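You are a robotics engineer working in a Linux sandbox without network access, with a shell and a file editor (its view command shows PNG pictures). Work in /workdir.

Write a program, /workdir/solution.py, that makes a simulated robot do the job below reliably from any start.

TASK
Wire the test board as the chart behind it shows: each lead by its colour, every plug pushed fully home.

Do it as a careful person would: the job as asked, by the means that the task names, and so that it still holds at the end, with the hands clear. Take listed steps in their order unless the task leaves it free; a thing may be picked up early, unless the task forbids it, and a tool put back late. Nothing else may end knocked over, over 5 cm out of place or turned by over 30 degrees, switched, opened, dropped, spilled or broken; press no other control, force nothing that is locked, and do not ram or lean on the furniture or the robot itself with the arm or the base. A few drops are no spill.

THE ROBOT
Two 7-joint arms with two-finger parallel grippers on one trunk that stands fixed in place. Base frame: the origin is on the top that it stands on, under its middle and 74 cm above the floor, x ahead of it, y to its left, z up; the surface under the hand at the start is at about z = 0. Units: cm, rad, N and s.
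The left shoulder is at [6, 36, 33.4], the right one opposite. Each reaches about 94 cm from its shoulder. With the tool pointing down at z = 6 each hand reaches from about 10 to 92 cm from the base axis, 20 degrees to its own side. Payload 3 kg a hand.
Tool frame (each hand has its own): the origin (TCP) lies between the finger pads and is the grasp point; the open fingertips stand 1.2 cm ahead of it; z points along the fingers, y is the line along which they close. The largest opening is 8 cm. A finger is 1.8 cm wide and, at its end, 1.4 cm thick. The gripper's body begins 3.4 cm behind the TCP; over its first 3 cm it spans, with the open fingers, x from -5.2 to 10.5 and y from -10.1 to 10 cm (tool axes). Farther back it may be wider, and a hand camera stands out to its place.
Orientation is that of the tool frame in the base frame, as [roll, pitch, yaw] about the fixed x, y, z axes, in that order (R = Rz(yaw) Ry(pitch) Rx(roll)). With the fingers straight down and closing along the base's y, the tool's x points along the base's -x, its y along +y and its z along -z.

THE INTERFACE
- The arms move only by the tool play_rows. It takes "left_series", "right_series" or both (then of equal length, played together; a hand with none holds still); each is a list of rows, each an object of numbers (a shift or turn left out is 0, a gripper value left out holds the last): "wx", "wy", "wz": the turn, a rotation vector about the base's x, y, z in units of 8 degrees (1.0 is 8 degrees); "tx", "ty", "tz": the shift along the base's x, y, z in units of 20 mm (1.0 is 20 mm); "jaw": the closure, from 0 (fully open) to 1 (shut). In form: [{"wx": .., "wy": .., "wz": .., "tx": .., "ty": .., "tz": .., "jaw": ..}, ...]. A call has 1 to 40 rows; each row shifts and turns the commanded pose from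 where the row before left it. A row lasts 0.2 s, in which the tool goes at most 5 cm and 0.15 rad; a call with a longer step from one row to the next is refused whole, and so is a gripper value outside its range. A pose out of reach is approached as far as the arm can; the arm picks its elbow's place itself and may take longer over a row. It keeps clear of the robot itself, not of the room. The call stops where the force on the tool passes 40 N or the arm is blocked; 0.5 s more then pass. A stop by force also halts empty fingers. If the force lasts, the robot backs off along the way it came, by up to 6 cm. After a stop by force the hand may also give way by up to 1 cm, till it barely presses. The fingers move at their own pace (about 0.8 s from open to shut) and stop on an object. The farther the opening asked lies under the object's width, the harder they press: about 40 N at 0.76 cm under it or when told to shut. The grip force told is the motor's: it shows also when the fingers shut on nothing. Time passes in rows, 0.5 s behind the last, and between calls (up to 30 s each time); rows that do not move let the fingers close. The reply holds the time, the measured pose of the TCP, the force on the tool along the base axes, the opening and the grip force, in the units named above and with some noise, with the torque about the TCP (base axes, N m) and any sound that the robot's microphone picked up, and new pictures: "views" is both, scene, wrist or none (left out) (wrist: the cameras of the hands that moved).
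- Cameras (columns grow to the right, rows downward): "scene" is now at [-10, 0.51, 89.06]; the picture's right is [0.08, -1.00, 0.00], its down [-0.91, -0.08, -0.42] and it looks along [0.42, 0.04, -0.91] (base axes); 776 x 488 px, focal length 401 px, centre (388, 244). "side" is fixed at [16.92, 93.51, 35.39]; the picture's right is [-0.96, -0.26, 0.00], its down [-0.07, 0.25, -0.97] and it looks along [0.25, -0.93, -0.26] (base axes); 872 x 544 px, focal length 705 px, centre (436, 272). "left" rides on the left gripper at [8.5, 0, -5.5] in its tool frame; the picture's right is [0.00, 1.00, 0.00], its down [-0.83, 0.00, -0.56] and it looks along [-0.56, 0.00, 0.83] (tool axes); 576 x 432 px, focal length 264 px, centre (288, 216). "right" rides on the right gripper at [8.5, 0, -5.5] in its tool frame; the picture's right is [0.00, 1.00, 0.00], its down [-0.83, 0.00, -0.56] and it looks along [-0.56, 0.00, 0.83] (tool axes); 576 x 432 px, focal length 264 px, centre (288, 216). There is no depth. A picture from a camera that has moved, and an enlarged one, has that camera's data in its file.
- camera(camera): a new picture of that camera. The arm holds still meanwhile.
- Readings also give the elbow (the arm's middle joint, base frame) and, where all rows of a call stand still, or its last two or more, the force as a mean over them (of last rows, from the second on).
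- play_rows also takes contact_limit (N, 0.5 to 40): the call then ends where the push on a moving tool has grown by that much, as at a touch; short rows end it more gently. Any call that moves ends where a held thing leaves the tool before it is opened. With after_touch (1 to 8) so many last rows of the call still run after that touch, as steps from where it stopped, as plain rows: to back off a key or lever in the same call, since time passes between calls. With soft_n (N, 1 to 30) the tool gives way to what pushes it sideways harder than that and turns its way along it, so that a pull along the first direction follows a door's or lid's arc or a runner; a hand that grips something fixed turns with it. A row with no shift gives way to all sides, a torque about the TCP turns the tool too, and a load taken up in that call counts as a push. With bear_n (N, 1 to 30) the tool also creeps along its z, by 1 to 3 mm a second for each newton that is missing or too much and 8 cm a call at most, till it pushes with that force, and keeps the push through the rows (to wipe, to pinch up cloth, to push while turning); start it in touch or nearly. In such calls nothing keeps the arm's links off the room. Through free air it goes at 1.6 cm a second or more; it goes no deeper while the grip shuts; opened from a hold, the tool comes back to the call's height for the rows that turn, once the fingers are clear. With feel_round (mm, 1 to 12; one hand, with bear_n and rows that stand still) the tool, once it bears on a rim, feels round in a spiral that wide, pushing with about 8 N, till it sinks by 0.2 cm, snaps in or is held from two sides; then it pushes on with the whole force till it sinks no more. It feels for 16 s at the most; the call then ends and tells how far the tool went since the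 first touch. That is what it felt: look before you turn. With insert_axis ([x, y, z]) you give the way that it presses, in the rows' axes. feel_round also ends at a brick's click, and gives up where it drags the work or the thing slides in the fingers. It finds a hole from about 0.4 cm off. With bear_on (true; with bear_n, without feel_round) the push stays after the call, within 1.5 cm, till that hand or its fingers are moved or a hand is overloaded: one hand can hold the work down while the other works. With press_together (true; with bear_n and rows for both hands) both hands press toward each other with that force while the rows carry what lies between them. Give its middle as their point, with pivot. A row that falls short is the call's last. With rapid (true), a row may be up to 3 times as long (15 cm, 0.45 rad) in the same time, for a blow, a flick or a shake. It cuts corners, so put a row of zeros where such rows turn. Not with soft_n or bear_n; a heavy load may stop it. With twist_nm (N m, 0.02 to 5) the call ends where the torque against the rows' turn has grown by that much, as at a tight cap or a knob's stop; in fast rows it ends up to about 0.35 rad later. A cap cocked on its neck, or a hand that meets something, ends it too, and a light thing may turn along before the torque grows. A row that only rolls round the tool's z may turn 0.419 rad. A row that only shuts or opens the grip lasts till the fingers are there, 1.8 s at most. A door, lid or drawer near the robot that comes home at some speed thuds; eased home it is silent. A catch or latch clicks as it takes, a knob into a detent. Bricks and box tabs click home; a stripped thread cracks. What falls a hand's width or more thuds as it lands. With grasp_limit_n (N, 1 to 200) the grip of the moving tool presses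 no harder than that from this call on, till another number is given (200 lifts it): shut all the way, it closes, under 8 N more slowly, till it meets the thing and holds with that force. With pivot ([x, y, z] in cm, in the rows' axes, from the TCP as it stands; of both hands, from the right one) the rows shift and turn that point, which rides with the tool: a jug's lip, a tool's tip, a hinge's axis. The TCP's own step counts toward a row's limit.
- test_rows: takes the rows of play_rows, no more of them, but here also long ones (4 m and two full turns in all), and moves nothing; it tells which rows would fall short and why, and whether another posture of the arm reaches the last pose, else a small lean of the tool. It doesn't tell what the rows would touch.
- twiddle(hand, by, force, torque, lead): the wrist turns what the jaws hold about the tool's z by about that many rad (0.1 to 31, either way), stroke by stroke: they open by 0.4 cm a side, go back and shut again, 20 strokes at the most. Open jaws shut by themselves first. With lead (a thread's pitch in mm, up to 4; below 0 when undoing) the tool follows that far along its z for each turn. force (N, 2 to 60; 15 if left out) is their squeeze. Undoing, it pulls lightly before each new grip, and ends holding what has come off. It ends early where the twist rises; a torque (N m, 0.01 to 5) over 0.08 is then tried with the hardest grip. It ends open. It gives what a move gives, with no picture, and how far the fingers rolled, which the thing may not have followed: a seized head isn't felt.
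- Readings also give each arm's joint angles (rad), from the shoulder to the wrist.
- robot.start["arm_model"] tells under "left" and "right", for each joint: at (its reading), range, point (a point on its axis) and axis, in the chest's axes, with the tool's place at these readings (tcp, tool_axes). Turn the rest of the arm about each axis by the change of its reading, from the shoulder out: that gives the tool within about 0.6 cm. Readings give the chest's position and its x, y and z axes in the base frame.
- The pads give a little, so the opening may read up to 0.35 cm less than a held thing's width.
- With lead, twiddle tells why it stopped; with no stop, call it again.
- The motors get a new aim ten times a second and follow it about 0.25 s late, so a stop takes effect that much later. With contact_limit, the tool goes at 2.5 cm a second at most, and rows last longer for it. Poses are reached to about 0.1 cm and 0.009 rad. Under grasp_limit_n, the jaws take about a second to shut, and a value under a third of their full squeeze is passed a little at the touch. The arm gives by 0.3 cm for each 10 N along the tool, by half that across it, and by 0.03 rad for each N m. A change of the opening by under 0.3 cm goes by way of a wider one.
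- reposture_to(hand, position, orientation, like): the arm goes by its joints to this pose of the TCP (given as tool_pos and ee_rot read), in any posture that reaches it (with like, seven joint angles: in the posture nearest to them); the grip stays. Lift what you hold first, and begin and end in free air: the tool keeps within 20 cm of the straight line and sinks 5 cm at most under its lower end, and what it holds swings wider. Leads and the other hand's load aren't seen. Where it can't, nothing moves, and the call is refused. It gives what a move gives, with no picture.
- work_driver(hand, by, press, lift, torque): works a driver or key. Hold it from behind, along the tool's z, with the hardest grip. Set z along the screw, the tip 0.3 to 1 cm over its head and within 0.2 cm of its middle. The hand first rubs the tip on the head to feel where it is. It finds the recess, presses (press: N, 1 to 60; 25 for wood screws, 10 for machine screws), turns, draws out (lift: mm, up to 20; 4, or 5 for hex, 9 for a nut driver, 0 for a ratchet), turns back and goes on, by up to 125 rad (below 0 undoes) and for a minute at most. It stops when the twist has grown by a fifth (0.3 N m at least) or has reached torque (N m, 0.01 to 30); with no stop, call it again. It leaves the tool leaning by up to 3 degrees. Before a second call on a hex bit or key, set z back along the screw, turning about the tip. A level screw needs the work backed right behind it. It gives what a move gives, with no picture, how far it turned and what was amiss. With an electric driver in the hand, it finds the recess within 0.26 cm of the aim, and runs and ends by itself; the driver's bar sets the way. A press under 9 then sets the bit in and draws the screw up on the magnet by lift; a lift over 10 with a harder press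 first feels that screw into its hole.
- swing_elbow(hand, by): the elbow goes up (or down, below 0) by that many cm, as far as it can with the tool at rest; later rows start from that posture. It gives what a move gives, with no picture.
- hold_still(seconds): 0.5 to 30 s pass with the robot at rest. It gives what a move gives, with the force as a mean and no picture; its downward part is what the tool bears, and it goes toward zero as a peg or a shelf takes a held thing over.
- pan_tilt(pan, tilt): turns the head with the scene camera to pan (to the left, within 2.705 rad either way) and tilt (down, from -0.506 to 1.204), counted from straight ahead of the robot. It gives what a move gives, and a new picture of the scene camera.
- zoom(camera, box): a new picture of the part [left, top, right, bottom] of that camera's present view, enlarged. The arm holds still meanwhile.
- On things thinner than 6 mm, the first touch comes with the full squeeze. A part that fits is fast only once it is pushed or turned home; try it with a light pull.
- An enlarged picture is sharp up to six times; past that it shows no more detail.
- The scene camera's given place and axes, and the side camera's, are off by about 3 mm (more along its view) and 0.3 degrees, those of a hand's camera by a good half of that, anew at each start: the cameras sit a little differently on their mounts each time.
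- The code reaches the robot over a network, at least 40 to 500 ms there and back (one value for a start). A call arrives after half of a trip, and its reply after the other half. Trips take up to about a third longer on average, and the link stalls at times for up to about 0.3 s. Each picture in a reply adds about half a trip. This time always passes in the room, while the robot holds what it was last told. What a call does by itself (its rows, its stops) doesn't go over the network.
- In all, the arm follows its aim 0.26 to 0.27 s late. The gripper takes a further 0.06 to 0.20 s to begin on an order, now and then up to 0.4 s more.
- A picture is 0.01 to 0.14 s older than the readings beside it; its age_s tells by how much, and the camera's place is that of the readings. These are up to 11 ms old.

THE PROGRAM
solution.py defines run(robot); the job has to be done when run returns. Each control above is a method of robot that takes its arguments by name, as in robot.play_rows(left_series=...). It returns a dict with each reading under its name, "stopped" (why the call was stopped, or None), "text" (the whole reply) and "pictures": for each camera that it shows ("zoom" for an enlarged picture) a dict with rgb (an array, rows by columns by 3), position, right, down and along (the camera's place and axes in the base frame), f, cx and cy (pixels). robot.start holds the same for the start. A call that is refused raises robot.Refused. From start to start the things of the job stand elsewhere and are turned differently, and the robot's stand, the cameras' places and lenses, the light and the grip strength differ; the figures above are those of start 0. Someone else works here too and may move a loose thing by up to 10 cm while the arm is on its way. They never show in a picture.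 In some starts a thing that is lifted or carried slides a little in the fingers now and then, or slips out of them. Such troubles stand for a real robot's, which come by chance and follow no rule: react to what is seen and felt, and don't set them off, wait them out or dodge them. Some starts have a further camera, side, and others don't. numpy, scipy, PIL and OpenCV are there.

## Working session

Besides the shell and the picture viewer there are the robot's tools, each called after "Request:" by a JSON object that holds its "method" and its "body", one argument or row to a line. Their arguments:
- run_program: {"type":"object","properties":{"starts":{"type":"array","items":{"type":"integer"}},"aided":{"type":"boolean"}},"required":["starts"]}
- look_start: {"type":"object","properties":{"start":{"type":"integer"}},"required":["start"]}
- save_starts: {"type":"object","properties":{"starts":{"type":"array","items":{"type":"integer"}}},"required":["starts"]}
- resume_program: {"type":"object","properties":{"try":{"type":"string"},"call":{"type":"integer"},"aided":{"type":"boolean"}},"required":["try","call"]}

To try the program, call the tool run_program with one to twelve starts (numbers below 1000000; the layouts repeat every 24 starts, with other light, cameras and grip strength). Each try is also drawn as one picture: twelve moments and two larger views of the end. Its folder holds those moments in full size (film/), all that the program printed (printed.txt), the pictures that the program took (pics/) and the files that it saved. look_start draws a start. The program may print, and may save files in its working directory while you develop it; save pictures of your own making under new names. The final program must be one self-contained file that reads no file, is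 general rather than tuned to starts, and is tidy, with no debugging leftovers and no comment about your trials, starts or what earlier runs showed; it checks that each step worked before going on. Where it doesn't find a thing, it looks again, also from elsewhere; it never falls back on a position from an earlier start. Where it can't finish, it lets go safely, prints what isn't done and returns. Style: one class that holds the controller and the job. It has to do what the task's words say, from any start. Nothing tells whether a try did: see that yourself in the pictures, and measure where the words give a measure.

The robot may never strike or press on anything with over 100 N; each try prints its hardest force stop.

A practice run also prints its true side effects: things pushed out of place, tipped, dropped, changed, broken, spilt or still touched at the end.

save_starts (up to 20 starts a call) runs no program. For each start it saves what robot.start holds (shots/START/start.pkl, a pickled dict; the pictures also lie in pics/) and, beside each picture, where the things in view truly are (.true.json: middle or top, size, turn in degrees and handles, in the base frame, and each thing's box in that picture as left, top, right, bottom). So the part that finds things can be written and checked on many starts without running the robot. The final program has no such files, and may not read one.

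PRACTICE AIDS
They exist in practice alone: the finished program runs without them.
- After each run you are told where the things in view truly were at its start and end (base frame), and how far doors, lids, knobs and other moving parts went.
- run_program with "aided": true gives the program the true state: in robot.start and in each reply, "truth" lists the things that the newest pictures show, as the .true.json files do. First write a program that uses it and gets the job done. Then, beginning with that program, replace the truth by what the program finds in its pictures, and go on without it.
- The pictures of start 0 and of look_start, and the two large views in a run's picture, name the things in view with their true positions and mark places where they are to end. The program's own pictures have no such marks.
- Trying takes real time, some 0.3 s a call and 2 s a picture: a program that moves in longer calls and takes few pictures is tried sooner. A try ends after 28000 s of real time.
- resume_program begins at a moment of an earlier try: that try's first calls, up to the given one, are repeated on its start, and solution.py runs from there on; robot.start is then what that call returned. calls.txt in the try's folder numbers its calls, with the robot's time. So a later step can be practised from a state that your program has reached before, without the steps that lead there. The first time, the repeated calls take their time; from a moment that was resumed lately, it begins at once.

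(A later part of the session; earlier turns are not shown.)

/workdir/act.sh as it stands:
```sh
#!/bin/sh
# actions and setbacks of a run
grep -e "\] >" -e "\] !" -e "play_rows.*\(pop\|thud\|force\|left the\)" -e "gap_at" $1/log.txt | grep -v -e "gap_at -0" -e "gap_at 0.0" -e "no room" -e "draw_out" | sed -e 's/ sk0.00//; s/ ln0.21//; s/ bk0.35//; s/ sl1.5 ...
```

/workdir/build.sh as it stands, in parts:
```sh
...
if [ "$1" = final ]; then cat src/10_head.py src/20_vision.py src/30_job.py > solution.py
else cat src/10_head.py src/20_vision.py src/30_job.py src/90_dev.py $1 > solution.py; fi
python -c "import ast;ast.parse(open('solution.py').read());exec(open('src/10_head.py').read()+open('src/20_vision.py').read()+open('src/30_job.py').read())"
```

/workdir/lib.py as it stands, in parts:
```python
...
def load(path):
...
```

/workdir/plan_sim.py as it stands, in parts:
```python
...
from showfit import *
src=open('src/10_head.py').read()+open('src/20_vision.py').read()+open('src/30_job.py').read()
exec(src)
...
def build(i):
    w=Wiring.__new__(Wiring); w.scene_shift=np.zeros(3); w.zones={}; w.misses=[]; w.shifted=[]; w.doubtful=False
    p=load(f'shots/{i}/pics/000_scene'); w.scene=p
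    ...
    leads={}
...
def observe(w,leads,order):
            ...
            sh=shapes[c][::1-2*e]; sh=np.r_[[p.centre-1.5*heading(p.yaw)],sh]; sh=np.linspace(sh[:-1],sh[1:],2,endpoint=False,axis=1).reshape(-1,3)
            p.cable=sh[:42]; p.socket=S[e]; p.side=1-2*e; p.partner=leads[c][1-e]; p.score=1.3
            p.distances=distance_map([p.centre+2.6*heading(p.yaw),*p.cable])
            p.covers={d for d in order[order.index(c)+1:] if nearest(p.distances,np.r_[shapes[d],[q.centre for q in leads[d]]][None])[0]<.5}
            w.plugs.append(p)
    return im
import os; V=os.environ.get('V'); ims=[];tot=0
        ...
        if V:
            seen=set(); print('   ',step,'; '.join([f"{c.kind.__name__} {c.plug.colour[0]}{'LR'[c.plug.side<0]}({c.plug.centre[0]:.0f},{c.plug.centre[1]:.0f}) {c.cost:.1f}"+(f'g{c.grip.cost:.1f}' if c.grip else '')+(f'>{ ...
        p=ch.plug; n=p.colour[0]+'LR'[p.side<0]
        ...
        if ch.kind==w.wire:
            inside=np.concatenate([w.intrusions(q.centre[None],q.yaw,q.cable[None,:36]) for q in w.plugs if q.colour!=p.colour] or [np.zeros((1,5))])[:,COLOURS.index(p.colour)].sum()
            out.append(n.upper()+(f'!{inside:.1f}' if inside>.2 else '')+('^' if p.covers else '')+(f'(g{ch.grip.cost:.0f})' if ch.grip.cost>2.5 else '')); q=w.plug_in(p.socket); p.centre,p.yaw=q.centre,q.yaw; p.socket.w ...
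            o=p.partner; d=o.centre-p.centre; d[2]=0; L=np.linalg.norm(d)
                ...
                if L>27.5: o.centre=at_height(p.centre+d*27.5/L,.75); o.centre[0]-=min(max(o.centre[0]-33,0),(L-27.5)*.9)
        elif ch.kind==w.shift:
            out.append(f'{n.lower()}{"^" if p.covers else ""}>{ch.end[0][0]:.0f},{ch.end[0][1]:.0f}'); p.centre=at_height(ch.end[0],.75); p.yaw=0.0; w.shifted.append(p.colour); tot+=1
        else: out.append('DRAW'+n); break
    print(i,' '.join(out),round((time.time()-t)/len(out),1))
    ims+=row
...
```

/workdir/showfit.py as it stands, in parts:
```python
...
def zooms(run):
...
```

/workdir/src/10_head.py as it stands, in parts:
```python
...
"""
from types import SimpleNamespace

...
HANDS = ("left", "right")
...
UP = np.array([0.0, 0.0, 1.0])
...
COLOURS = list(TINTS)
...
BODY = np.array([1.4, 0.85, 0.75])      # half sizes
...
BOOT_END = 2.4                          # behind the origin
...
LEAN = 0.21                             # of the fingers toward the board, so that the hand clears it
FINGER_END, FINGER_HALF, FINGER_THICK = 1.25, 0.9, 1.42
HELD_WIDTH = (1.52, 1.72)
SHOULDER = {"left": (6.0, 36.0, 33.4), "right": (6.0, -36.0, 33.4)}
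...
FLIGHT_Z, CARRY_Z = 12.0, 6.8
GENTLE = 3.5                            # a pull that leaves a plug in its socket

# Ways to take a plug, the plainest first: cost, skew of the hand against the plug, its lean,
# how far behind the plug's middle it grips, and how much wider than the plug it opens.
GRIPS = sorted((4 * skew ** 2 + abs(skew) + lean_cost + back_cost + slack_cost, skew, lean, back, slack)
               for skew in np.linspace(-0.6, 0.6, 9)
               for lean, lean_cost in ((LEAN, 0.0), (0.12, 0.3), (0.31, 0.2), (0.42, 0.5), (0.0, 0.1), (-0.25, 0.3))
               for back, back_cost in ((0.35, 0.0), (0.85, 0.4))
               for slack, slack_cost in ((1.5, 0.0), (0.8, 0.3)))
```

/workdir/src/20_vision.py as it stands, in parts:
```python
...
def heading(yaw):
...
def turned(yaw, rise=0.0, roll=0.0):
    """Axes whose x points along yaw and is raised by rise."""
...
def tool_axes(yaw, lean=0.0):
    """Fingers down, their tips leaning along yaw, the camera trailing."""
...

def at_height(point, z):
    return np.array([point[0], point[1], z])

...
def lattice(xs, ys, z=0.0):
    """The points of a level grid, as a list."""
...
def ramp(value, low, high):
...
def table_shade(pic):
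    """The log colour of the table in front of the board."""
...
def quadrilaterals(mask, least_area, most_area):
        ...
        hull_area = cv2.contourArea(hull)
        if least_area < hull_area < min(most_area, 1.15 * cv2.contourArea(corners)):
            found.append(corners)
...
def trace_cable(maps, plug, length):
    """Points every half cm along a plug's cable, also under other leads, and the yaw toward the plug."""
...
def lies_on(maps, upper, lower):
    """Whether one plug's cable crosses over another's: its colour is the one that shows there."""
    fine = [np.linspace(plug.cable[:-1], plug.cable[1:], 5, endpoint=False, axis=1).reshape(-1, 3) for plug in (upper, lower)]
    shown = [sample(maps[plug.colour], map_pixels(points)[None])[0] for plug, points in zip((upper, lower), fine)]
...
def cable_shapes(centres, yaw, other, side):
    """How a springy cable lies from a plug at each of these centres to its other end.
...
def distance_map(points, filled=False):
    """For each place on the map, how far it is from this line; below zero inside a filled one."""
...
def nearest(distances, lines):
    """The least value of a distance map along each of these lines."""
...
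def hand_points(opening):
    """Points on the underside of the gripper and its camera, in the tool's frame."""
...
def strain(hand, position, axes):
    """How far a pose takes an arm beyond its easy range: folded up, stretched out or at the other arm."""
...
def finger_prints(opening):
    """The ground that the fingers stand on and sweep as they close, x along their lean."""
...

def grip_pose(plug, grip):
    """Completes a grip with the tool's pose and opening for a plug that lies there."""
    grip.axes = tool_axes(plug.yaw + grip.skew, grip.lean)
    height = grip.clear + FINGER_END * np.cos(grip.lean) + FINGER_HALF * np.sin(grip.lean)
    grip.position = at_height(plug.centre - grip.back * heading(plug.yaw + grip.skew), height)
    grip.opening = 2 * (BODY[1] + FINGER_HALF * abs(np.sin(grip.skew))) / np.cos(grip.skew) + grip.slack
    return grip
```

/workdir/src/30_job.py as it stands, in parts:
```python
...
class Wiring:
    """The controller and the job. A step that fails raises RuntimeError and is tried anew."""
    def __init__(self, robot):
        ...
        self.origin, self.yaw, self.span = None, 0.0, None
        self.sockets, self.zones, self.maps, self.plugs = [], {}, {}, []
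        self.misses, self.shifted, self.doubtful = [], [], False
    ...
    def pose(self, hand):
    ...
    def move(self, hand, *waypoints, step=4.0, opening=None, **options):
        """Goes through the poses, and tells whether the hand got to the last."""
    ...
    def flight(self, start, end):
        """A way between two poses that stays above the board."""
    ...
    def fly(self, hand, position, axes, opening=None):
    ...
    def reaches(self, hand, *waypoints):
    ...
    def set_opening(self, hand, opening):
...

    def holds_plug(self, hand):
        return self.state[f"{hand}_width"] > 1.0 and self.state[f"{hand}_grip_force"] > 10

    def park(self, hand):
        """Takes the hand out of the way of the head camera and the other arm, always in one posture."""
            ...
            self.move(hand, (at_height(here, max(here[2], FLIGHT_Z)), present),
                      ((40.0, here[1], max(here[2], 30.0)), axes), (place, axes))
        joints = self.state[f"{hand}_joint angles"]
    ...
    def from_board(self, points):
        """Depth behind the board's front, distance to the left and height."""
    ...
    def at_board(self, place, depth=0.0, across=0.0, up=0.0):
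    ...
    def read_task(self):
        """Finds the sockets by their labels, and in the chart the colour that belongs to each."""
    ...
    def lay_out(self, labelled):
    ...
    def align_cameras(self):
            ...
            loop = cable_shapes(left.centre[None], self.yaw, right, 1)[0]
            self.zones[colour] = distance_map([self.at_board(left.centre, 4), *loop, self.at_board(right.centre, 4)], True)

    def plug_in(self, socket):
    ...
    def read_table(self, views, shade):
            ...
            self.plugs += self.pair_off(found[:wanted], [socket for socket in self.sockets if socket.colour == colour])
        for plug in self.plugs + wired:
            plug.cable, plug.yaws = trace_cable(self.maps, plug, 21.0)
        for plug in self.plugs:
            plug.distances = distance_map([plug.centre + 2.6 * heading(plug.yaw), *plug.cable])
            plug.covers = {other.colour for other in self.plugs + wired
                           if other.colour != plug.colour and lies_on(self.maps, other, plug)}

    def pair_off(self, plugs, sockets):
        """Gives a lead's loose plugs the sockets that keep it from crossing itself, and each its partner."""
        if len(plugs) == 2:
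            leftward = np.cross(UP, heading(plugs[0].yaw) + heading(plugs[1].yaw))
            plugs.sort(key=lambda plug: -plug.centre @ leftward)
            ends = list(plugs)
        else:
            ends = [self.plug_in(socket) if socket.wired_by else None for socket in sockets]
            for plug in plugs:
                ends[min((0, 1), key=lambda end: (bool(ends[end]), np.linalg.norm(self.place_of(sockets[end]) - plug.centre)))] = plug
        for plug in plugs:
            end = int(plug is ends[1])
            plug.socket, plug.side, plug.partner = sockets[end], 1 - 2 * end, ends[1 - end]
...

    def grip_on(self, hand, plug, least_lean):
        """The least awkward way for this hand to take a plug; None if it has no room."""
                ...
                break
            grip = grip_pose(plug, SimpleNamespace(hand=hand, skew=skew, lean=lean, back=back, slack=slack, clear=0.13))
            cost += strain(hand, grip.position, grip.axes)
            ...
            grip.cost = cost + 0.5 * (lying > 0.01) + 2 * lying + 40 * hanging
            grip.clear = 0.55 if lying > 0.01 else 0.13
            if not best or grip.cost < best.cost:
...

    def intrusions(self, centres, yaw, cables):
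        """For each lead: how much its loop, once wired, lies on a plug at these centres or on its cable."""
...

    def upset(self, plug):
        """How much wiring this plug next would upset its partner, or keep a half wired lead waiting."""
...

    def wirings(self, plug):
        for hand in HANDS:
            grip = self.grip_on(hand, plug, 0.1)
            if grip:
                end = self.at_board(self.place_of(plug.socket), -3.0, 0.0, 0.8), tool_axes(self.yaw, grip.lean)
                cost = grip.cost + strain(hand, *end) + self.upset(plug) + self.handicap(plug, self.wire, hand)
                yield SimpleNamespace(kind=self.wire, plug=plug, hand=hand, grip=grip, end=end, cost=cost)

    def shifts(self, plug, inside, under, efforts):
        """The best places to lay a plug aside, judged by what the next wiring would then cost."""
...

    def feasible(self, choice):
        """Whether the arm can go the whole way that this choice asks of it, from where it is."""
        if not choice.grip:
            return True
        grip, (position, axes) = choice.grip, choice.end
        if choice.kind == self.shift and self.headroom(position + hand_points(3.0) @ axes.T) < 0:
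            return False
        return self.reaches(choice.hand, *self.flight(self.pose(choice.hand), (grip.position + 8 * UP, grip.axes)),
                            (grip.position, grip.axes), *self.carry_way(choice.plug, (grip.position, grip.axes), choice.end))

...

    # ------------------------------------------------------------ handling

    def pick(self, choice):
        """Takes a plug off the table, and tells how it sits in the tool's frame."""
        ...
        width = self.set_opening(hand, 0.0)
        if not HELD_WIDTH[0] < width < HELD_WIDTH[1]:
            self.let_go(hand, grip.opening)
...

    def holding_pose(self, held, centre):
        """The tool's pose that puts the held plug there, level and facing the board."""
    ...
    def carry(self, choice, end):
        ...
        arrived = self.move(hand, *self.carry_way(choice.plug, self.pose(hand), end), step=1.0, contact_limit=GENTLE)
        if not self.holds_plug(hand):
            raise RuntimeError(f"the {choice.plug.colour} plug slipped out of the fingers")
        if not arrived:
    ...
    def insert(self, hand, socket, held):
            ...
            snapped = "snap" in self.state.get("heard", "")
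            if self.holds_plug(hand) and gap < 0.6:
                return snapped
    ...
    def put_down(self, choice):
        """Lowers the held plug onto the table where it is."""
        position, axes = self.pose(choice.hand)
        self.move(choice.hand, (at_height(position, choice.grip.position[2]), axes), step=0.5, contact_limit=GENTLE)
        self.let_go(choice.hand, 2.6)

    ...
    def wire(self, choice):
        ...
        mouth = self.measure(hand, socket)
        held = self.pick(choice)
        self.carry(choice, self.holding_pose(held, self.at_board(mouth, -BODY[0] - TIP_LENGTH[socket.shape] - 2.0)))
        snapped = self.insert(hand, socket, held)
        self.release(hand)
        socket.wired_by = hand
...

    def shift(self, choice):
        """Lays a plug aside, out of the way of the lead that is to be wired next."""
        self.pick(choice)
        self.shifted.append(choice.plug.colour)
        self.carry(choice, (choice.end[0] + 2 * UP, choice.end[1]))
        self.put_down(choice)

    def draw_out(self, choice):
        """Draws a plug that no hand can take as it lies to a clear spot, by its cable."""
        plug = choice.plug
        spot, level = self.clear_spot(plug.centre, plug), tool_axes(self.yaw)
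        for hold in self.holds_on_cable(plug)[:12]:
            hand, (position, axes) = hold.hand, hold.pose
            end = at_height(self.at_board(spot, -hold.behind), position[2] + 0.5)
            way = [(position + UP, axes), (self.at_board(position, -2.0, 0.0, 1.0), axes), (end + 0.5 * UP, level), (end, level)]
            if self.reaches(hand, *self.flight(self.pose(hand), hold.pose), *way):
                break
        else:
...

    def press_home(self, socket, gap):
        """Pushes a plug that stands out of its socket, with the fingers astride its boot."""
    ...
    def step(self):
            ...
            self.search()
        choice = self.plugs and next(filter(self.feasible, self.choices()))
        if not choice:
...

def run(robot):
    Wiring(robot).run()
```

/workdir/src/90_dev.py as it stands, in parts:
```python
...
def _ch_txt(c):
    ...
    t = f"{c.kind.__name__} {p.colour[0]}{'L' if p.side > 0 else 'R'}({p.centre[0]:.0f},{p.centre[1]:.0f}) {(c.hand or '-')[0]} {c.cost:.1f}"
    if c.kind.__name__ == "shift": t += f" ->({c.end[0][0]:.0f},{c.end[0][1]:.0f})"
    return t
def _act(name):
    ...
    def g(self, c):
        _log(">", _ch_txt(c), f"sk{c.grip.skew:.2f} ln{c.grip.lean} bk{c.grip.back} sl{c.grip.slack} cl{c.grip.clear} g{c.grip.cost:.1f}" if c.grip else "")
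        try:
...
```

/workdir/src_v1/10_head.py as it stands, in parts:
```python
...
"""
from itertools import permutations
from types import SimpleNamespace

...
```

View /workdir/v/a.png

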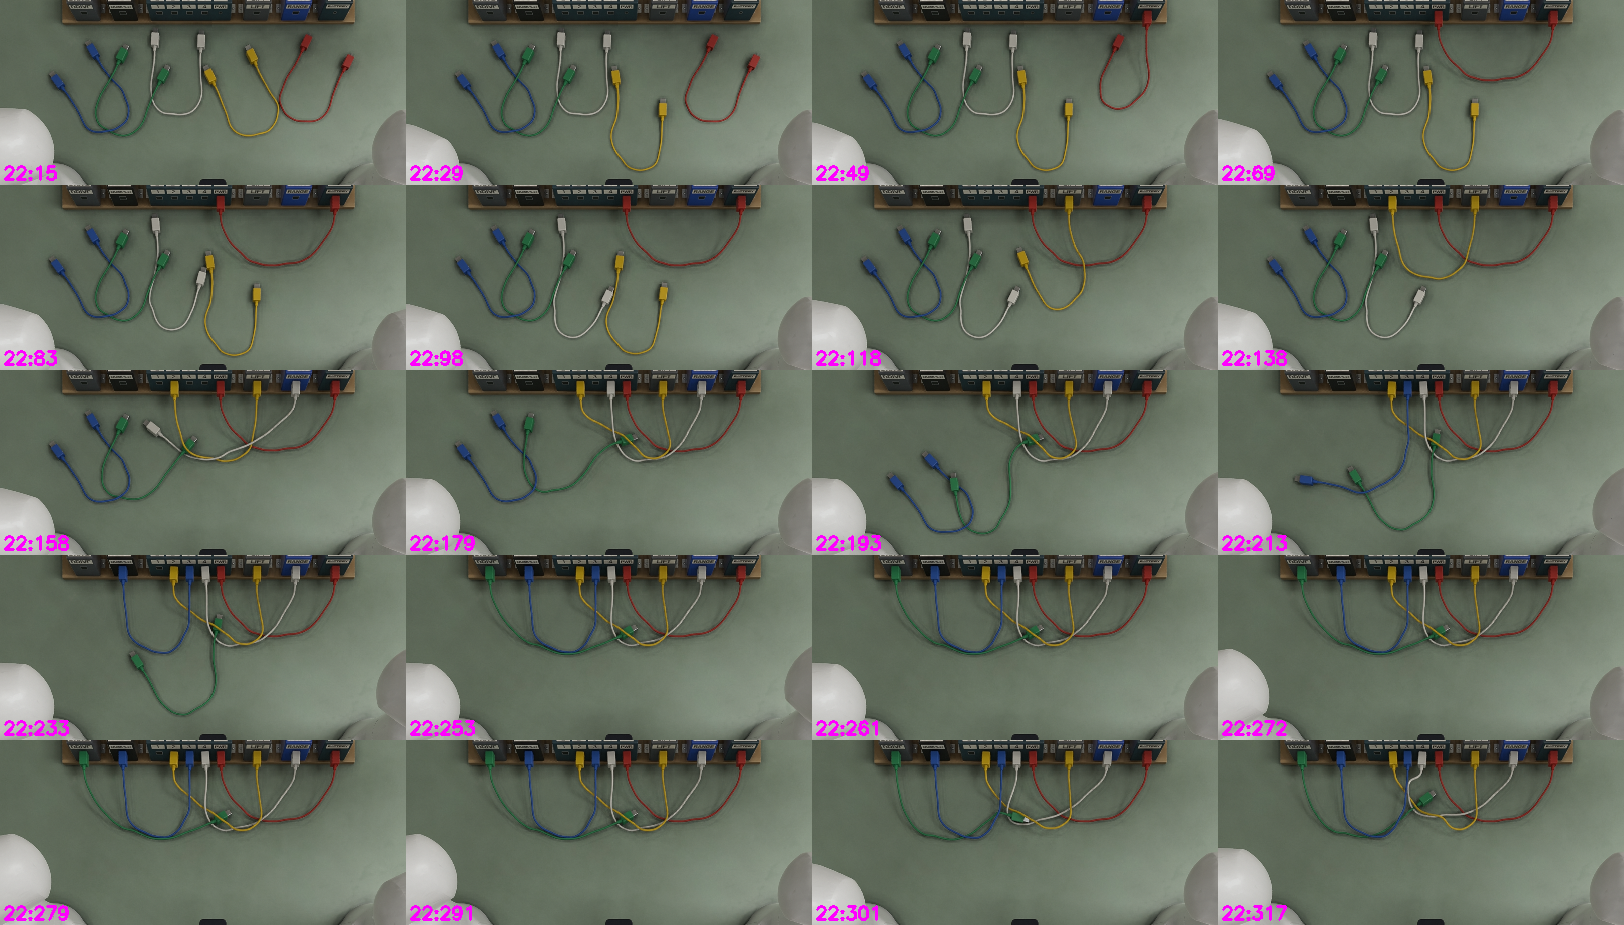

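```bash
cd /workdir; cp -r src src_v2; python - <<'E'
import re
s=open('src/30_job.py').read()
a=s.index("    def intrusions(self"); b=s.index("    def upset(self")
s=s[:a]+'''    def harms(self, plug, centres, yaw, cables, pins):
        """For each lead: what wiring it would risk with this plug at each of these centres.

        A plug under a wired loop is trapped; one on the lead's way, or on its cable, is dragged along.
        """
        ends = centres[:, None] + np.outer((-BOOT_END, 2.6), heading(yaw))
        harms = np.zeros((len(centres), len(COLOURS)))
        for lead, colour in enumerate(COLOURS):
            if colour != plug.colour:
                zone = self.zones[colour]
                trapped = np.maximum(ramp(np.minimum(nearest(zone, centres[:, None]) - 1.8, nearest(zone, ends)), 1.4, 0.0),
                                     0.8 * ramp(nearest(zone, cables), 0.5, -1.5))
                swept = ramp(nearest(self.sweeps[colour], centres[:, None]), 2.0, 0.5)
                harms[:, lead] = 14 * trapped + swept * (2 + 10 * pins[colour]) + 3 * pins[colour]
        return harms

'''+s[b:]
a=s.index("    def shifts(self"); b=s.index("    def feasible(self")
s=s[:a]+'''    def resting_places(self, plug):
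        """Spots where a plug could be laid aside, with the trouble that this takes and the harms that remain."""
        spots = self.origin + lattice(np.arange(-26, -7.5, 1.5), np.arange(self.span[0] - 14, self.span[1] + 14, 1.5),
                                      BODY[2]) @ turned(self.yaw).T
        cables = cable_shapes(spots, self.yaw, plug.partner, plug.side)
        lines = np.concatenate([spots[:, None] + np.outer(np.arange(-2, 3), heading(self.yaw)), cables[:, :18]], 1)
        way, apart = np.linalg.norm(spots - plug.centre, axis=1), self.from_board(spots) - self.from_board(plug.partner.centre)
        costs = (1 + 0.03 * way + 6 * ramp(way, 5.0, 3.0) + 0.2 * self.shifted.count(plug.colour) ** 2
                 + 12 * ramp(plug.side * apart[:, 1], 7.0, 2.0) + 12 * ramp(np.linalg.norm(apart, axis=1), 22.0, 32.0)
                 + sum(3.0 if self.open_sockets(colour) else 8.0 for colour in plug.covers)
                 + np.min([strain(hand, spots, tool_axes(self.yaw, LEAN)) for hand in HANDS], 0))
        pins = dict.fromkeys(COLOURS, 0.0)
        for other in self.plugs:
            if other is not plug:
                costs += 6 * ramp(np.linalg.norm((spots - other.centre) @ turned(self.yaw) / (1.4, 1, 1), axis=1), 5.5, 3.5)
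            if other.colour != plug.colour:
                costs += 2 * ramp(nearest(other.distances, spots[:, None]), 3.0, 1.0)
                pins[other.colour] = np.maximum(pins[other.colour], ramp(nearest(other.distances, lines), 1.8, 0.7))
        harms = self.harms(plug, spots, self.yaw, cables[:, :17], pins)
        return spots, costs + harms @ [0.08 if self.open_sockets(colour) else 0.5 for colour in COLOURS], harms

    def shifts(self, plug):
        """For each hand, the best few ways to lay a plug aside for the sake of each lead."""
        spots, costs, harms = self.resting_places(plug)
        for hand in HANDS:
            grip = self.grip_on(hand, plug, -1.0)
            if grip:
                axes = tool_axes(self.yaw, grip.lean)
                totals = costs + grip.cost + strain(hand, spots, axes) + self.handicap(plug, self.shift, hand)
                for best in np.unique(np.argsort(totals + harms.T)[:, :2]):
                    end = at_height(self.at_board(spots[best], -grip.back), grip.position[2]), axes
                    yield SimpleNamespace(kind=self.shift, plug=plug, hand=hand, grip=grip, end=end,
                                          cost=totals[best], harms=harms[best])

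    def choices(self):
        """The ways to go on, the most promising first: to wire a plug, to draw it out or to lay it aside.

        Each is rated by all that it then takes to get one more plug in with the least harm.
        """
        leads = [COLOURS.index(plug.colour) for plug in self.plugs]
        harms = np.concatenate([self.harms(plug, plug.centre[None], plug.yaw, plug.cable[None],
                                           {colour: colour in plug.pins for colour in COLOURS}) for plug in self.plugs])
        shifts = [list(self.shifts(plug)) if plug.partner else [] for plug in self.plugs]
        least = np.array([np.min([harm] + [way.cost + way.harms for way in ways], 0) for harm, ways in zip(harms, shifts)])
        choices, efforts = [], np.full(len(COLOURS), np.inf)
        for plug, lead in zip(self.plugs, leads):
            for way in self.wirings(plug):
                efforts[lead] = min(efforts[lead], way.cost)
                way.cost += harms[:, lead].sum()
                choices.append(way)
        for plug, ways, share in zip(self.plugs, shifts, least):
            eased = efforts.copy()
            for other, lead in zip(self.plugs, leads):
                if np.linalg.norm(other.centre - plug.centre) < 5.5:
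                    eased[lead] = min(eased[lead], self.upset(other) + 1.5)
            for way in ways:
                way.cost = 1.02 * way.cost + (way.harms + least.sum(0) - share + eased).min()
                choices.append(way)
        return sorted(choices, key=lambda choice: choice.cost)

'''+s[b:]
s=s.replace('''    def wirings(self, plug):
        for hand in HANDS:
''','''    def wirings(self, plug):
        """The ways to wire a plug: with either hand, or after drawing it out by its cable."""
        yield SimpleNamespace(kind=self.draw_out, plug=plug, hand=None, grip=None,
                              cost=7 + self.upset(plug) + self.handicap(plug, self.draw_out, None))
        for hand in HANDS:
''')
a=s.index("        for plug in self.plugs + wired:\n"); b=s.index("    def pair_off")
s=s[:a]+'''        for plug in self.plugs + wired:
            plug.cable, plug.yaws = trace_cable(self.maps, plug, 19.0)
            plug.line = np.r_[plug.centre + np.outer(np.arange(1, -1.5, -0.5), heading(plug.yaw)), plug.cable]
            plug.covers, plug.pins = set(), set()
        for upper, lower in permutations(self.plugs + wired, 2):
            if upper.colour != lower.colour and lies_on(self.maps, upper, lower):
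                upper.pins.add(lower.colour)
                lower.covers.add(upper.colour)
        self.map_sweeps()

    def map_sweeps(self):
        """Maps how far each place is from each loose plug with its cable, and from each lead's way to the board."""
        for plug in self.plugs:
            plug.distances = distance_map([plug.centre + 2.6 * heading(plug.yaw), *plug.cable])
        for colour, loop in self.loops.items():
            points = np.concatenate([loop] + [plug.line for plug in self.plugs if plug.colour == colour])
            self.sweeps[colour] = distance_map(cv2.convexHull(points[:, :2].astype(np.float32))[:, 0], True)

'''+s[b:]
s=s.replace('''            self.zones[colour] = distance_map([self.at_board(left.centre, 4), *loop, self.at_board(right.centre, 4)], True)
''','''            self.loops[colour] = np.array([self.at_board(left.centre, 4), *loop, self.at_board(right.centre, 4)])
            self.zones[colour] = distance_map(self.loops[colour], True)
''')
s=s.replace("self.sockets, self.zones, self.maps, self.plugs = [], {}, {}, []","self.sockets, self.loops, self.zones = [], {}, {}\n        self.plugs, self.maps, self.sweeps = [], {}, {}")
s=s.replace("clear=0.13))","clear=0.3))").replace("grip.clear = 0.55 if lying > 0.01 else 0.13","grip.clear += 0.25 * (lying > 0.01)")
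s=s.replace("if not HELD_WIDTH[0] < width < HELD_WIDTH[1]:","if not (self.holds_plug(hand) and HELD_WIDTH[0] < width < HELD_WIDTH[1]):")
open('src/30_job.py','w').write(s)

s=open('src/10_head.py').read()
s=s.replace("from types import","from itertools import permutations\nfrom types import")
open('src/10_head.py','w').write(s)

s=open('src/20_vision.py').read()
s=s.replace("np.linspace(plug.cable[:-1], plug.cable[1:], 5,","np.linspace(plug.line[:-1], plug.line[1:], 5,")
s=s.replace("""        if least_area < hull_area < min(most_area, 1.15 * cv2.contourArea(corners)):""","""        shortest = np.linalg.norm(corners - np.roll(corners, 1, 0), axis=1).min()
        if shortest > 10 and least_area < hull_area < min(most_area, 1.15 * cv2.contourArea(corners)):""")
open('src/20_vision.py','w').write(s)

s=open('plan_sim.py').read()
s=s.replace("w.zones={};","w.zones={}; w.loops={}; w.sweeps={};")
s=s.replace("p.cable=sh[:42];","p.cable=sh[:38]; p.line=np.r_[[p.centre+heading(p.yaw),p.centre],p.cable];")
s=s.replace("            w.plugs.append(p)\n","            p.pins={d for d in order[:order.index(c)] if nearest(p.distances,np.r_[shapes[d],[q.centre for q in leads[d]]][None])[0]<.5}\n            w.plugs.append(p)\n    w.map_sweeps()\n")
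s=s.replace("inside=np.concatenate([w.intrusions(q.centre[None],q.yaw,q.cable[None,:36]) for q in w.plugs if q.colour!=p.colour] or [np.zeros((1,5))])[:,COLOURS.index(p.colour)].sum()","inside=np.concatenate([w.harms(q,q.centre[None],q.yaw,q.cable[None],{k:k in q.pins for k in COLOURS}) for q in w.plugs])[:,COLOURS.index(p.colour)].sum()")
s=s.replace("f'!{inside:.1f}' if inside>.2","f'!{inside:.0f}' if inside>1.5")
open('plan_sim.py','w').write(s)
E
(python plan_sim.py 0 0 1 2 3 4 5 6 7 18 20 > p1.txt &  python plan_sim.py 0 8 9 10 11 12 13 14 16 22 23 > p2.txt; wait); cat p1.txt p2.txt
```

```text
0 yl>20,6 br>32,31 wl>20,12 GL GR BR BL yr>20,-9 wr>26,-6 WL!4 WR YR YL RL RR 2.7
1 yr>28,-13 yl>25,-3 RL RR gr>20,5 gl>25,23 WR WL YL YR(g3) BR BL(g3) GR GL 2.6
2 yl>25,-8 yr>25,-17 wr>29,-3 RL RR gr^>19,-3 gl>19,12 WL WR BR BL GL GR YL YR 2.0
3 GL GR yr>28,-17 yl>25,-9 WR WL YL YR RL RR BR BL 1.9
4 wr>25,3 yl>25,-11 yr>22,-18 RR RL WR!2 WL(g3) YL YR br>32,31 GL GR BR BL 2.5
5 GL GR yl>26,-14 WL WR YL YR(g4) RL RR BR BL 2.2
6 gl>23,12 wl^>19,7 BR BL wr>25,-9 yr>20,-14 yl>32,-2 RR RL(g3) wl>19,-2 GL GR wr>28,-17 yl^>26,3 YR!2 YL!2 WL WR 2.5
7 GL GR BR BL yl>23,-8 yr>28,-26 WR WL YR YL RL RR 1.5
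18 yr>19,-9 RR RL wl>22,10 GL GR BR BL WR!2 WL!2 YR YL 2.0
20 yr>25,-3 yl>22,17 WL WR RL RR gr>35,22 YR YL gr>26,15 gl>29,30 BR!2 BL!2 GR gl>34,34 GL 1.7
shifts 39
8 gr>26,6 gl>23,13 BR BL GL GR wl>23,-2 wr>22,-12 YL YR WR WL RL RR 2.2
9 yl>23,-0 WL WR YL YR RL RR GR!11 DRAWgL 4.0
10 br>29,30 GR GL(g4) wl>26,6 BR BL rl>22,-18 wr>23,-6 YL YR WL WR RR RL 2.3
11 GR GL(g4) BR BL wr>23,-15 RR RL yr^>28,-20 yl>20,1 WR WL(g3) YR YL 2.5
12 GL GR BR BL yr>25,-17 yl>31,3 WL WR YR YL RL RR 2.0
13 yl>25,-11 WR!2 WL gl>22,12 BL BR GL GR(g3) YL YR(g5) RL RR 4.3
14 br>31,33 GL GR wl>25,7 BR BL wr>20,-0 YL!2 rl>22,-14 YR RR RL WR WL 1.9
16 br>23,21 GL!3 wl>22,7 GR BR BL wr>20,-0 YL!2 DRAWyR 2.2
22 yr>25,-8 RR RL wr>20,6 YR YL WR!2 gr^>26,6 DRAWwL 2.3
23 br>35,31 GL GR wl>26,6 BR BL wr>20,-2 YL YR RR RL WR WL 1.9
shifts 29
```

```bash
cd /workdir; cat > off.py <<'E'
# offline Wiring at a survey of a run
from showfit import *
exec(open('src/10_head.py').read()+open('src/20_vision.py').read()+open('src/30_job.py').read())
np.set_printoptions(precision=2,suppress=True,linewidth=200)
REL=[('green',23),('blue',14.5),('green',6.6),('yellow',3.3),('blue',0),('white',-3.3),('red',-6.6),('yellow',-14.5),('white',-23),('red',-31.5)]
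def at(run,call,y0=None,open_=()):
    w=Wiring.__new__(Wiring); import os,pickle
    st=sorted(f for f in glob.glob(run+'/state_*.pkl') if int(f[-7:-4])<=call)
    if st: vars(w).update(pickle.load(open(st[-1],'rb'))); w.sweeps={}
    else:
        w.scene_shift=np.zeros(3); w.zones={}; w.loops={}; w.sweeps={}; w.misses=[]; w.shifted=[]; w.doubtful=False
        w.scene=load(sorted(glob.glob(run+'/pics/*_scene.png'))[-1][:-4]); w.shades={'scene':table_shade(w.scene)}
        w.lay_out([(c,np.array([46.07,y0+y,7])) for c,y in REL]); w.measure=lambda h,s:w.place_of(s); w.align_cameras()
        for i,s in enumerate(w.sockets): s.wired_by=None if i in open_ else 'left'
    Z=zooms(run); ks=[k for k in Z if k<=call and load(Z[k])['position'][2]>60][-2:]
    pics=[load(Z[k]) for k in ks]
    for p in pics: p['position']=p['position']+w.scene_shift
    w.read_table([(p,p['rgb'].shape[0]) for p in pics],w.shades['scene'])
    return w
E
cat > t4.py <<'E'
from off import *
w=at('runs/015_start9',265,15,(0,))
for p in w.plugs:
    print(p.colour,p.centre,p.yaw,p.score,len(p.cable),p.covers,p.pins,w.span,w.origin)
    for h in w.holds_on_cable(p)[:14]: print(h.hand,h.pose[0],h.behind,round(h.cost,1))
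    print(w.clear_spot(p.centre,p))
E
python t4.py; grep -A14 "^\[265\] plugs" runs/015_start9/log.txt | cut -c1-260 | sed -n '1,5p'
```

```text
green [42.85 38.69  0.75] 0.8832389548058655 1.3499999999999999 39 {'blue'} {'blue'} (np.float64(-33.35), np.float64(32.15)) [45.07 11.85  0.  ]
right [31.59 29.02  1.33] 15.0 3.1
right [32.02 29.29  1.33] 14.5 3.1
right [31.19 28.72  1.33] 15.5 3.2
right [32.44 29.55  1.33] 14.0 3.2
right [32.86 29.82  1.33] 13.5 3.2
right [30.82 28.39  1.33] 16.0 3.2
right [32.44 29.55  1.33] 14.0 3.3
right [30.45 28.06  1.33] 16.5 3.4
right [30.07 27.73  1.33] 17.0 3.4
right [33.29 30.09  1.33] 13.0 3.5
right [29.75 27.34  1.33] 17.5 3.5
right [29.47 26.93  1.33] 18.0 3.7
right [29.22 26.5   1.33] 18.5 3.8
right [32.02 29.29  1.33] 14.5 3.8
[35.07 38.69  0.75]
[265] plugs g(42,39,50|b)
[265] top draw_out gL(42,39) - -0.8
[265] > draw_out gL(42,39) - -0.8 
[266]     right hand would fall short: row 6, 7 (row 6: the arm would meet the robot's body; short by 7.6 cm and 0.384 rad; no clear posture reaches the last pose from here)
[267]     right hand would fall short: row 6, 7 (row 6: the arm would meet the robot's body; short by 8.0 cm and 0.384 rad; no clear posture reaches the last pose from here)
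```

```bash
cd /workdir; python - <<'E'
s=open('src/10_head.py').read()
a=s.index("# Ways to take a plug")
s=s[:a]+'''# Ways to take a plug, the plainest first: cost, skew of the hand against the plug, its lean,
# how far behind the plug's middle it grips, and how much wider than the plug it opens.
BODY_GRIPS = sorted(
    (4 * skew ** 2 + abs(skew) + lean_cost + back_cost + slack_cost, skew, lean, back, slack)
    for skew in np.linspace(-0.6, 0.6, 9)
    for lean, lean_cost in ((LEAN, 0.0), (0.12, 0.3), (0.31, 0.2), (0.42, 0.5), (0.0, 0.1), (-0.25, 0.3))
    for back, back_cost in ((0.35, 0.0), (0.85, 0.4))
    for slack, slack_cost in ((1.5, 0.0), (0.8, 0.3)))
WIRING_GRIPS = [grip for grip in BODY_GRIPS if grip[2] > 0.1]
CABLE_GRIPS = sorted(
    (2.5 + 2 * skew ** 2 + abs(lean) + 0.25 * back, skew, lean, back, 1.4)
    for skew in np.linspace(-0.8, 0.8, 5) for lean in (0.0, LEAN, 0.4) for back in np.arange(3.0, 12.0))
'''
open('src/10_head.py','w').write(s)

s=open('src/20_vision.py').read()
a=s.index("def grip_pose(")
s=s[:a]+'''def grip_pose(plug, grip):
    """Completes a grip with the tool's pose and opening for a plug that lies there."""
    if grip.back < BODY[0]:
        grip.yaw, half = plug.yaw + grip.skew, BODY[1]
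        point = plug.centre - grip.back * heading(grip.yaw)
    else:
        index = min(int(2 * grip.back) - 3, len(plug.cable) - 1)
        point, grip.yaw, half = plug.cable[index], plug.yaws[index] + grip.skew, 0.3
    grip.axes = tool_axes(grip.yaw, grip.lean)
    grip.position = at_height(point, grip.clear + FINGER_END * np.cos(grip.lean) + FINGER_HALF * abs(np.sin(grip.lean)))
    grip.opening = 2 * (half + FINGER_HALF * abs(np.sin(grip.skew))) / np.cos(grip.skew) + grip.slack
    return grip
'''
open('src/20_vision.py','w').write(s)

s=open('src/30_job.py').read()
a=s.index("    def grip_on(self"); b=s.index("    def harms(self")
s=s[:a]+'''    def grip_on(self, hand, plug, grips):
        """The least awkward of these grips for this hand; None if it has room for none."""
        best = None
        for cost, skew, lean, back, slack in grips:
            if best and cost >= best.cost:
                break
            on_body = back < BODY[0]
            grip = grip_pose(plug, SimpleNamespace(skew=skew, lean=lean, back=back, slack=slack, clear=0.2 + 0.1 * on_body))
            cost += strain(hand, grip.position, grip.axes)
            if best and cost >= best.cost:
                continue
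            spots = at_height(grip.position, 0.0) + finger_prints(grip.opening) @ turned(grip.yaw).T
            spots = spots[nearest(plug.distances, spots[:, None]) > (BODY[1] + 0.3 if on_body else 0.6)]
            if self.headroom(grip.position + hand_points(grip.opening) @ grip.axes.T) < 0 or self.plugs_under(spots, plug):
                continue
            lying, hanging = self.cables_under(spots)
            grip.cost = cost + (0.5 * (lying > 0.01) + 2 * lying if on_body else 30 * lying) + 40 * hanging
            grip.clear += 0.25 * (on_body and lying > 0.01)
            if not best or grip.cost < best.cost:
                best = grip
        return best and grip_pose(plug, best)

'''+s[b:]
s=s.replace('''        """The ways to wire a plug: with either hand, or after drawing it out by its cable."""
        yield SimpleNamespace(kind=self.draw_out, plug=plug, hand=None, grip=None,
                              cost=7 + self.upset(plug) + self.handicap(plug, self.draw_out, None))
        for hand in HANDS:
            grip = self.grip_on(hand, plug, 0.1)
''','''        """The way for each hand to wire a plug."""
        for hand in HANDS:
            grip = self.grip_on(hand, plug, WIRING_GRIPS)
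''')
a=s.index("        for hand in HANDS:\n            grip = self.grip_on(hand, plug, -1.0)"); b=s.index("    def choices(self")
s=s[:a]+'''        for hand, (kind, grips) in product(HANDS, ((self.shift, BODY_GRIPS), (self.draw_aside, CABLE_GRIPS))):
            grip = self.grip_on(hand, plug, grips)
            if grip:
                ends, axes = at_height(self.at_board(spots, -grip.back), grip.position[2]), tool_axes(self.yaw, grip.lean)
                totals = costs + grip.cost + strain(hand, ends, axes) + self.handicap(plug, kind, hand)
                for best in np.unique(np.argsort(totals + harms.T)[:, :2]):
                    yield SimpleNamespace(kind=kind, plug=plug, hand=hand, grip=grip, end=(ends[best], axes),
                                          cost=totals[best], harms=harms[best])

'''+s[b:]
s=s.replace("to wire a plug, to draw it out or to lay it aside.","to wire a plug or to lay one aside.")
a=s.index("    def feasible(self"); b=s.index("    # ------------------------------------------------------------ handling")
s=s[:a]+'''    def feasible(self, choice):
        """Whether the arm can go the whole way that this choice asks of it, from where it is."""
        grip, (position, axes) = choice.grip, choice.end
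        if choice.kind != self.wire and self.headroom(position + hand_points(3.0) @ axes.T) < 0:
            return False
        return self.reaches(choice.hand, *self.flight(self.pose(choice.hand), (grip.position + 8 * UP, grip.axes)),
                            (grip.position, grip.axes), *self.carry_way(choice.plug, (grip.position, grip.axes), choice.end))

'''+s[b:]
a=s.index("    def pick(self"); b=s.index("    def holding_pose")
s=s[:a]+'''    def hover(self, choice):
        hand, grip = choice.hand, choice.grip
        self.fly(hand, grip.position + 8 * UP, grip.axes, opening=grip.opening)
        if not self.feasible(choice):
            raise RuntimeError(f"the {hand} arm has too little room to carry the {choice.plug.colour} plug")

    def close_on(self, choice, widths):
        """Lowers the fingers round a plug or its cable and shuts them; they should stop between these widths."""
        hand, grip, colour = choice.hand, choice.grip, choice.plug.colour
        self.move(hand, (at_height(grip.position, CARRY_Z), grip.axes))
        self.move(hand, (grip.position, grip.axes), step=0.5, contact_limit=6.0)
        if self.pose(hand)[0][2] > grip.position[2] + 0.6:
            self.let_go(hand, grip.opening)
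            raise RuntimeError(f"the fingers met something beside the {colour} lead")
        width = self.set_opening(hand, 0.0)
        if not (self.grips(hand) and widths[0] < width < widths[1]):
            self.let_go(hand, grip.opening)
            raise RuntimeError(f"the fingers closed to {width} cm on the {colour} lead")

    def pick(self, choice):
        """Takes a plug off the table, and tells how it sits in the tool's frame."""
        self.hover(choice)
        plug = self.refine(choice.hand, choice.plug)
        grip = grip_pose(plug, choice.grip)
        self.close_on(choice, (ON_SIDE[0], HELD_WIDTH[1]))
        position, axes = self.pose(choice.hand)
        return SimpleNamespace(centre=(plug.centre - position) @ axes * (1, 0, 1), axes=tool_axes(0.0, grip.lean).T)

'''+s[b:]
s=s.replace('''    def holds_plug(self, hand):
        return self.state[f"{hand}_width"] > 1.0 and self.state[f"{hand}_grip_force"] > 10
''','''    def grips(self, hand, widths=(0.06, 8.0)):
        """Whether the fingers press on something of such a width."""
        return widths[0] < self.state[f"{hand}_width"] < widths[1] and self.state[f"{hand}_grip_force"] > 10
''')
s=s.replace("if not (self.grips(hand) and widths[0] < width < widths[1]):","if not self.grips(hand, widths):")
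s=s.replace('''        if not self.holds_plug(hand):
            raise RuntimeError(f"the {choice.plug.colour} plug slipped''','''        if not self.grips(hand):
            raise RuntimeError(f"the {choice.plug.colour} plug slipped''')
s=s.replace("if self.holds_plug(hand) and gap < 0.6:","if self.grips(hand, (1.0, 2.0)) and gap < 0.6:")
s=s.replace("            if not self.holds_plug(hand):\n","            if not self.grips(hand, (1.0, 2.0)):\n")
s=s.replace('''        """Lowers the held plug onto the table where it is."""
        position, axes = self.pose(choice.hand)
        self.move(choice.hand, (at_height(position, choice.grip.position[2]), axes), step=0.5, contact_limit=GENTLE)
''','''        """Lowers the held plug onto the table. One that is on its side gets room to roll upright."""
        position, axes = self.pose(choice.hand)
        height = choice.grip.position[2] + 2.0 * self.grips(choice.hand, ON_SIDE)
        self.move(choice.hand, (at_height(position, height), axes), step=0.5, contact_limit=GENTLE)
''')
s=s.replace('''        held = self.pick(choice)
        self.carry(''','''        held = self.pick(choice)
        if not self.grips(hand, HELD_WIDTH):
            raise RuntimeError(f"the {socket.colour} plug lay on its side")
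        self.carry(''')
a=s.index("    def shift(self"); b=s.index("    def press_home")
s=s[:a]+'''    def shift(self, choice):
        """Lays a plug aside, out of the way of the lead that is to be wired next."""
        self.pick(choice)
        self.lay_down(choice)

    def draw_aside(self, choice):
        """Lays aside a plug that no hand can take as it lies, by its cable."""
        self.hover(choice)
        self.close_on(choice, (0.06, 0.9))
        self.lay_down(choice)

    def lay_down(self, choice):
        self.shifted.append(choice.plug.colour)
        self.carry(choice, (choice.end[0] + 2 * UP, choice.end[1]))
        self.put_down(choice)

'''+s[b:]
a=s.index("        choice = self.plugs and next("); b=s.index("def run(robot)")
s=s[:a]+'''        choice = self.plugs and next(filter(self.feasible, self.choices()[:40]), None)
        if not choice:
            return False
        self.misses.append(choice)
        try:
            choice.kind(choice)
        except RuntimeError:
            if self.grips(choice.hand):
                self.put_back(choice)
            raise
        self.misses.pop()
        return True

    def run(self):
        for hand in HANDS:
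            self.park(hand)
        self.read_task()
        self.align_cameras()
        stalls = 0
        for _ in range(36):
            try:
                if not all(socket.wired_by for socket in self.sockets):
                    stalls = 0 if self.step() else stalls + 1
                if all(socket.wired_by for socket in self.sockets):
                    self.check()
            except (RuntimeError, self.robot.Refused) as setback:
                print(f"Trying again: {setback}.")
            if stalls == 2 or all(socket.wired_by for socket in self.sockets):
                break
        for hand in HANDS:
            self.park(hand)


'''+s[b:]
open('src/30_job.py','w').write(s)
s=open('src/10_head.py').read()
s=s.replace("import permutations","import permutations, product").replace("HELD_WIDTH = (1.52, 1.72)","HELD_WIDTH, ON_SIDE = (1.52, 1.72), (1.35, 1.52)")
open('src/10_head.py','w').write(s)
s=open('src/20_vision.py').read()
s=s.replace('''def at_height(point, z):
    return np.array([point[0], point[1], z])''','''def at_height(points, z):
    return points * (1 - UP) + z * UP''')
open('src/20_vision.py','w').write(s)
s=open('src/90_dev.py').read()
s=s.replace('"draw_out"','"draw_aside"').replace('if c.kind.__name__ == "shift"','if c.kind.__name__ != "wire"').replace("cl{c.grip.clear}","cl{c.grip.clear:.2f}")
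s=s.replace('''def run(robot):
    w = Wiring(_Robot(robot))
    try:
        w.run()''','''_step = Wiring.step
def _st(self):
    _pk.dump({k: v for k, v in vars(self).items() if k not in ("robot", "state", "misses", "maps", "plugs", "sweeps")} | dict(misses=[]), open(f"state_{_D.calls:03d}.pkl", "wb"))
    return _step(self)
Wiring.step = _st
def _resumed(robot):
    w = Wiring.__new__(Wiring)
    path = open("/workdir/resume.txt").read().strip()
    vars(w).update(_pk.load(open(path, "rb")))
    _D.calls = int(path[-7:-4])
    w.robot, w.state, w.plugs, w.sweeps = _Robot(robot), robot.start, [], {}
    w.read_task = w.align_cameras = lambda: None
    return w
def run(robot):
    w = Wiring(_Robot(robot)) if robot.start["time_s"] == 0 else _resumed(robot)
    try:
        w.run()''')
s=s.replace('not in ("robot", "state",','not in ("robot", "read_task", "align_cameras", "state",')
open('src/90_dev.py','w').write(s)
s=open('plan_sim.py').read()
s=s.replace("elif ch.kind==w.shift:","else:").replace("        else: out.append('DRAW'+n); break\n","").replace("""{"^" if p.covers else ""}>""","""{"^" if p.covers else ""}{"~" if ch.grip.back>2 else ""}>""").replace("p.centre=at_height(ch.end[0],.75);","p.centre=at_height(ch.end[0]+(ch.grip.back,0,0),.75);").replace("p.cable=sh[:38];","p.cable=sh[:38]; d=p.cable[:-1]-p.cable[1:]; p.yaws=np.r_[p.yaw,np.arctan2(d[:,1],d[:,0])];")
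s=s.replace("c.kind==w.shift","c.kind!=w.wire")
open('plan_sim.py','w').write(s)
s=open('act.sh').read()
s=s.replace("cl0.13","cl0.30").replace(' -e "draw_out"',' -e "changed by as much"')
open('act.sh','w').write(s)
E
sed -i 's/(40.0, here\[1\], max(here\[2\], 30.0)), axes)/np.array([40.0, here[1], max(here[2], 30.0)]), axes)/' src/30_job.py; grep -n "np.array(\[40.0" src/30_job.py; grep -n holds_plug src/*; ./build.sh; (python plan_sim.py 0 9 16 > p1.txt &  python plan_sim.py 0 22 20 > p2.txt; wait); cat p1.txt p2.txt; cat > t4.py <<'E'
from off import *
w=at('runs/015_start9',265,15,(0,))
for c in w.choices()[:6]: print(c.kind.__name__,c.hand,round(c.cost,1),c.grip.position,c.grip.skew,c.grip.lean,c.grip.back,c.end[0])
E
python t4.py
```

```text
78:                      (np.array([40.0, here[1], max(here[2], 30.0)]), axes), (place, axes))
9 yl>23,-0 WL WR YL YR RL RR GR!11 GL!11(g7) BL br~>28,19 BR 3.5
16 br>23,21 GL!3 wl>22,7 GR BR BL wr>20,-0 YL!2 rl^~>20,-14 YR RR RL WR WL 2.5
shifts 6
22 yr>25,-8 RR RL wr>20,6 YR YL WR!2 gr^>26,6 WL(g7) gl>23,13 BR BL GL GR 2.5
20 br>31,40 GR GL wl>25,17 BR BL yr>26,-4 wr>28,2 RL RR WL!3 WR!2 YR YL 2.8
shifts 8
draw_aside right 16.8 [37.51 32.75  1.7 ] 0.0 0.4 8.0 [26.07 33.5   1.7 ]
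draw_aside right 16.8 [37.51 32.75  1.7 ] 0.0 0.4 8.0 [27.57 33.5   1.7 ]
draw_aside left 19.9 [38.26 33.42  1.61] -0.4 0.21 7.0 [27.07 33.5   1.61]
draw_aside left 19.9 [38.26 33.42  1.61] -0.4 0.21 7.0 [28.57 33.5   1.61]
```

```bash
cd /workdir; cat > t4.py <<'E'
from off import *
w=at('runs/015_start9',265,15,(0,))
plug=w.plugs[0]
for cost,skew,lean,back,slack in CABLE_GRIPS:
    if back>5 or skew>=0: continue
    g=grip_pose(plug,SimpleNamespace(skew=skew,lean=lean,back=back,slack=slack,clear=.2))
    spots=at_height(g.position,0.)+finger_prints(g.opening)@turned(g.yaw).T
    spots=spots[nearest(plug.distances,spots[:,None])>.6]
    print(round(cost,1),round(skew,1),lean,back,g.position,round(g.yaw,2),np.array([strain(h,g.position,g.axes) for h in HANDS]),round(w.headroom(g.position+hand_points(g.opening)@g.axes.T),2),np.array(w.cables_under(spots)))
E
python t4.py
```

```text
3.6 -0.4 0.0 3.0 [40.94 36.37  1.45] 0.48 [0.23 4.09] -3.85 [0.02 0.18]
3.8 -0.4 0.21 3.0 [40.94 36.37  1.61] 0.48 [0.72 0.75] -3.39 [0.02 0.18]
3.8 -0.4 0.0 4.0 [40.31 35.6   1.45] 0.48 [0.32 2.17] -3.85 [0.   0.16]
4.0 -0.4 0.4 3.0 [40.94 36.37  1.7 ] 0.48 [1.07 0.11] -1.67 [0.02 0.18]
4.0 -0.4 0.21 4.0 [40.31 35.6   1.61] 0.48 [0.8  0.52] -1.89 [0.   0.16]
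4.1 -0.4 0.0 5.0 [39.64 34.85  1.45] 0.48 [0.41 1.09] -2.35 [0.   0.11]
4.2 -0.4 0.4 4.0 [40.31 35.6   1.7 ] 0.48 [2.01 0.  ] -1.67 [0.   0.16]
4.3 -0.4 0.21 5.0 [39.64 34.85  1.61] 0.48 [0.88 0.29] -1.89 [0.   0.11]
4.5 -0.4 0.4 5.0 [39.64 34.85  1.7 ] 0.48 [2.95 0.  ] -0.12 [0.   0.11]
4.5 -0.8 0.0 3.0 [40.94 36.37  1.45] 0.08 [0.23 4.09] -2.95 [0.05 0.16]
4.7 -0.8 0.21 3.0 [40.94 36.37  1.61] 0.08 [0.79 1.06] -0.28 [0.05 0.16]
4.8 -0.8 0.0 4.0 [40.31 35.6   1.45] 0.08 [0.32 2.17] -1.45 [0.02 0.2 ]
4.9 -0.8 0.4 3.0 [40.94 36.37  1.7 ] 0.08 [3.02 0.71] 0.2 [0.05 0.16]
5.0 -0.8 0.21 4.0 [40.31 35.6   1.61] 0.08 [0.88 0.83] -0.28 [0.02 0.2 ]
5.0 -0.8 0.0 5.0 [39.64 34.85  1.45] 0.08 [0.41 1.09] -1.45 [0.   0.17]
5.2 -0.8 0.4 4.0 [40.31 35.6   1.7 ] 0.08 [4.04 0.49] 0.2 [0.02 0.2 ]
5.2 -0.8 0.21 5.0 [39.64 34.85  1.61] 0.08 [0.96 0.61] 0.2 [0.   0.17]
5.4 -0.8 0.4 5.0 [39.64 34.85  1.7 ] 0.08 [5.04 0.27] 0.2 [0.   0.17]
```

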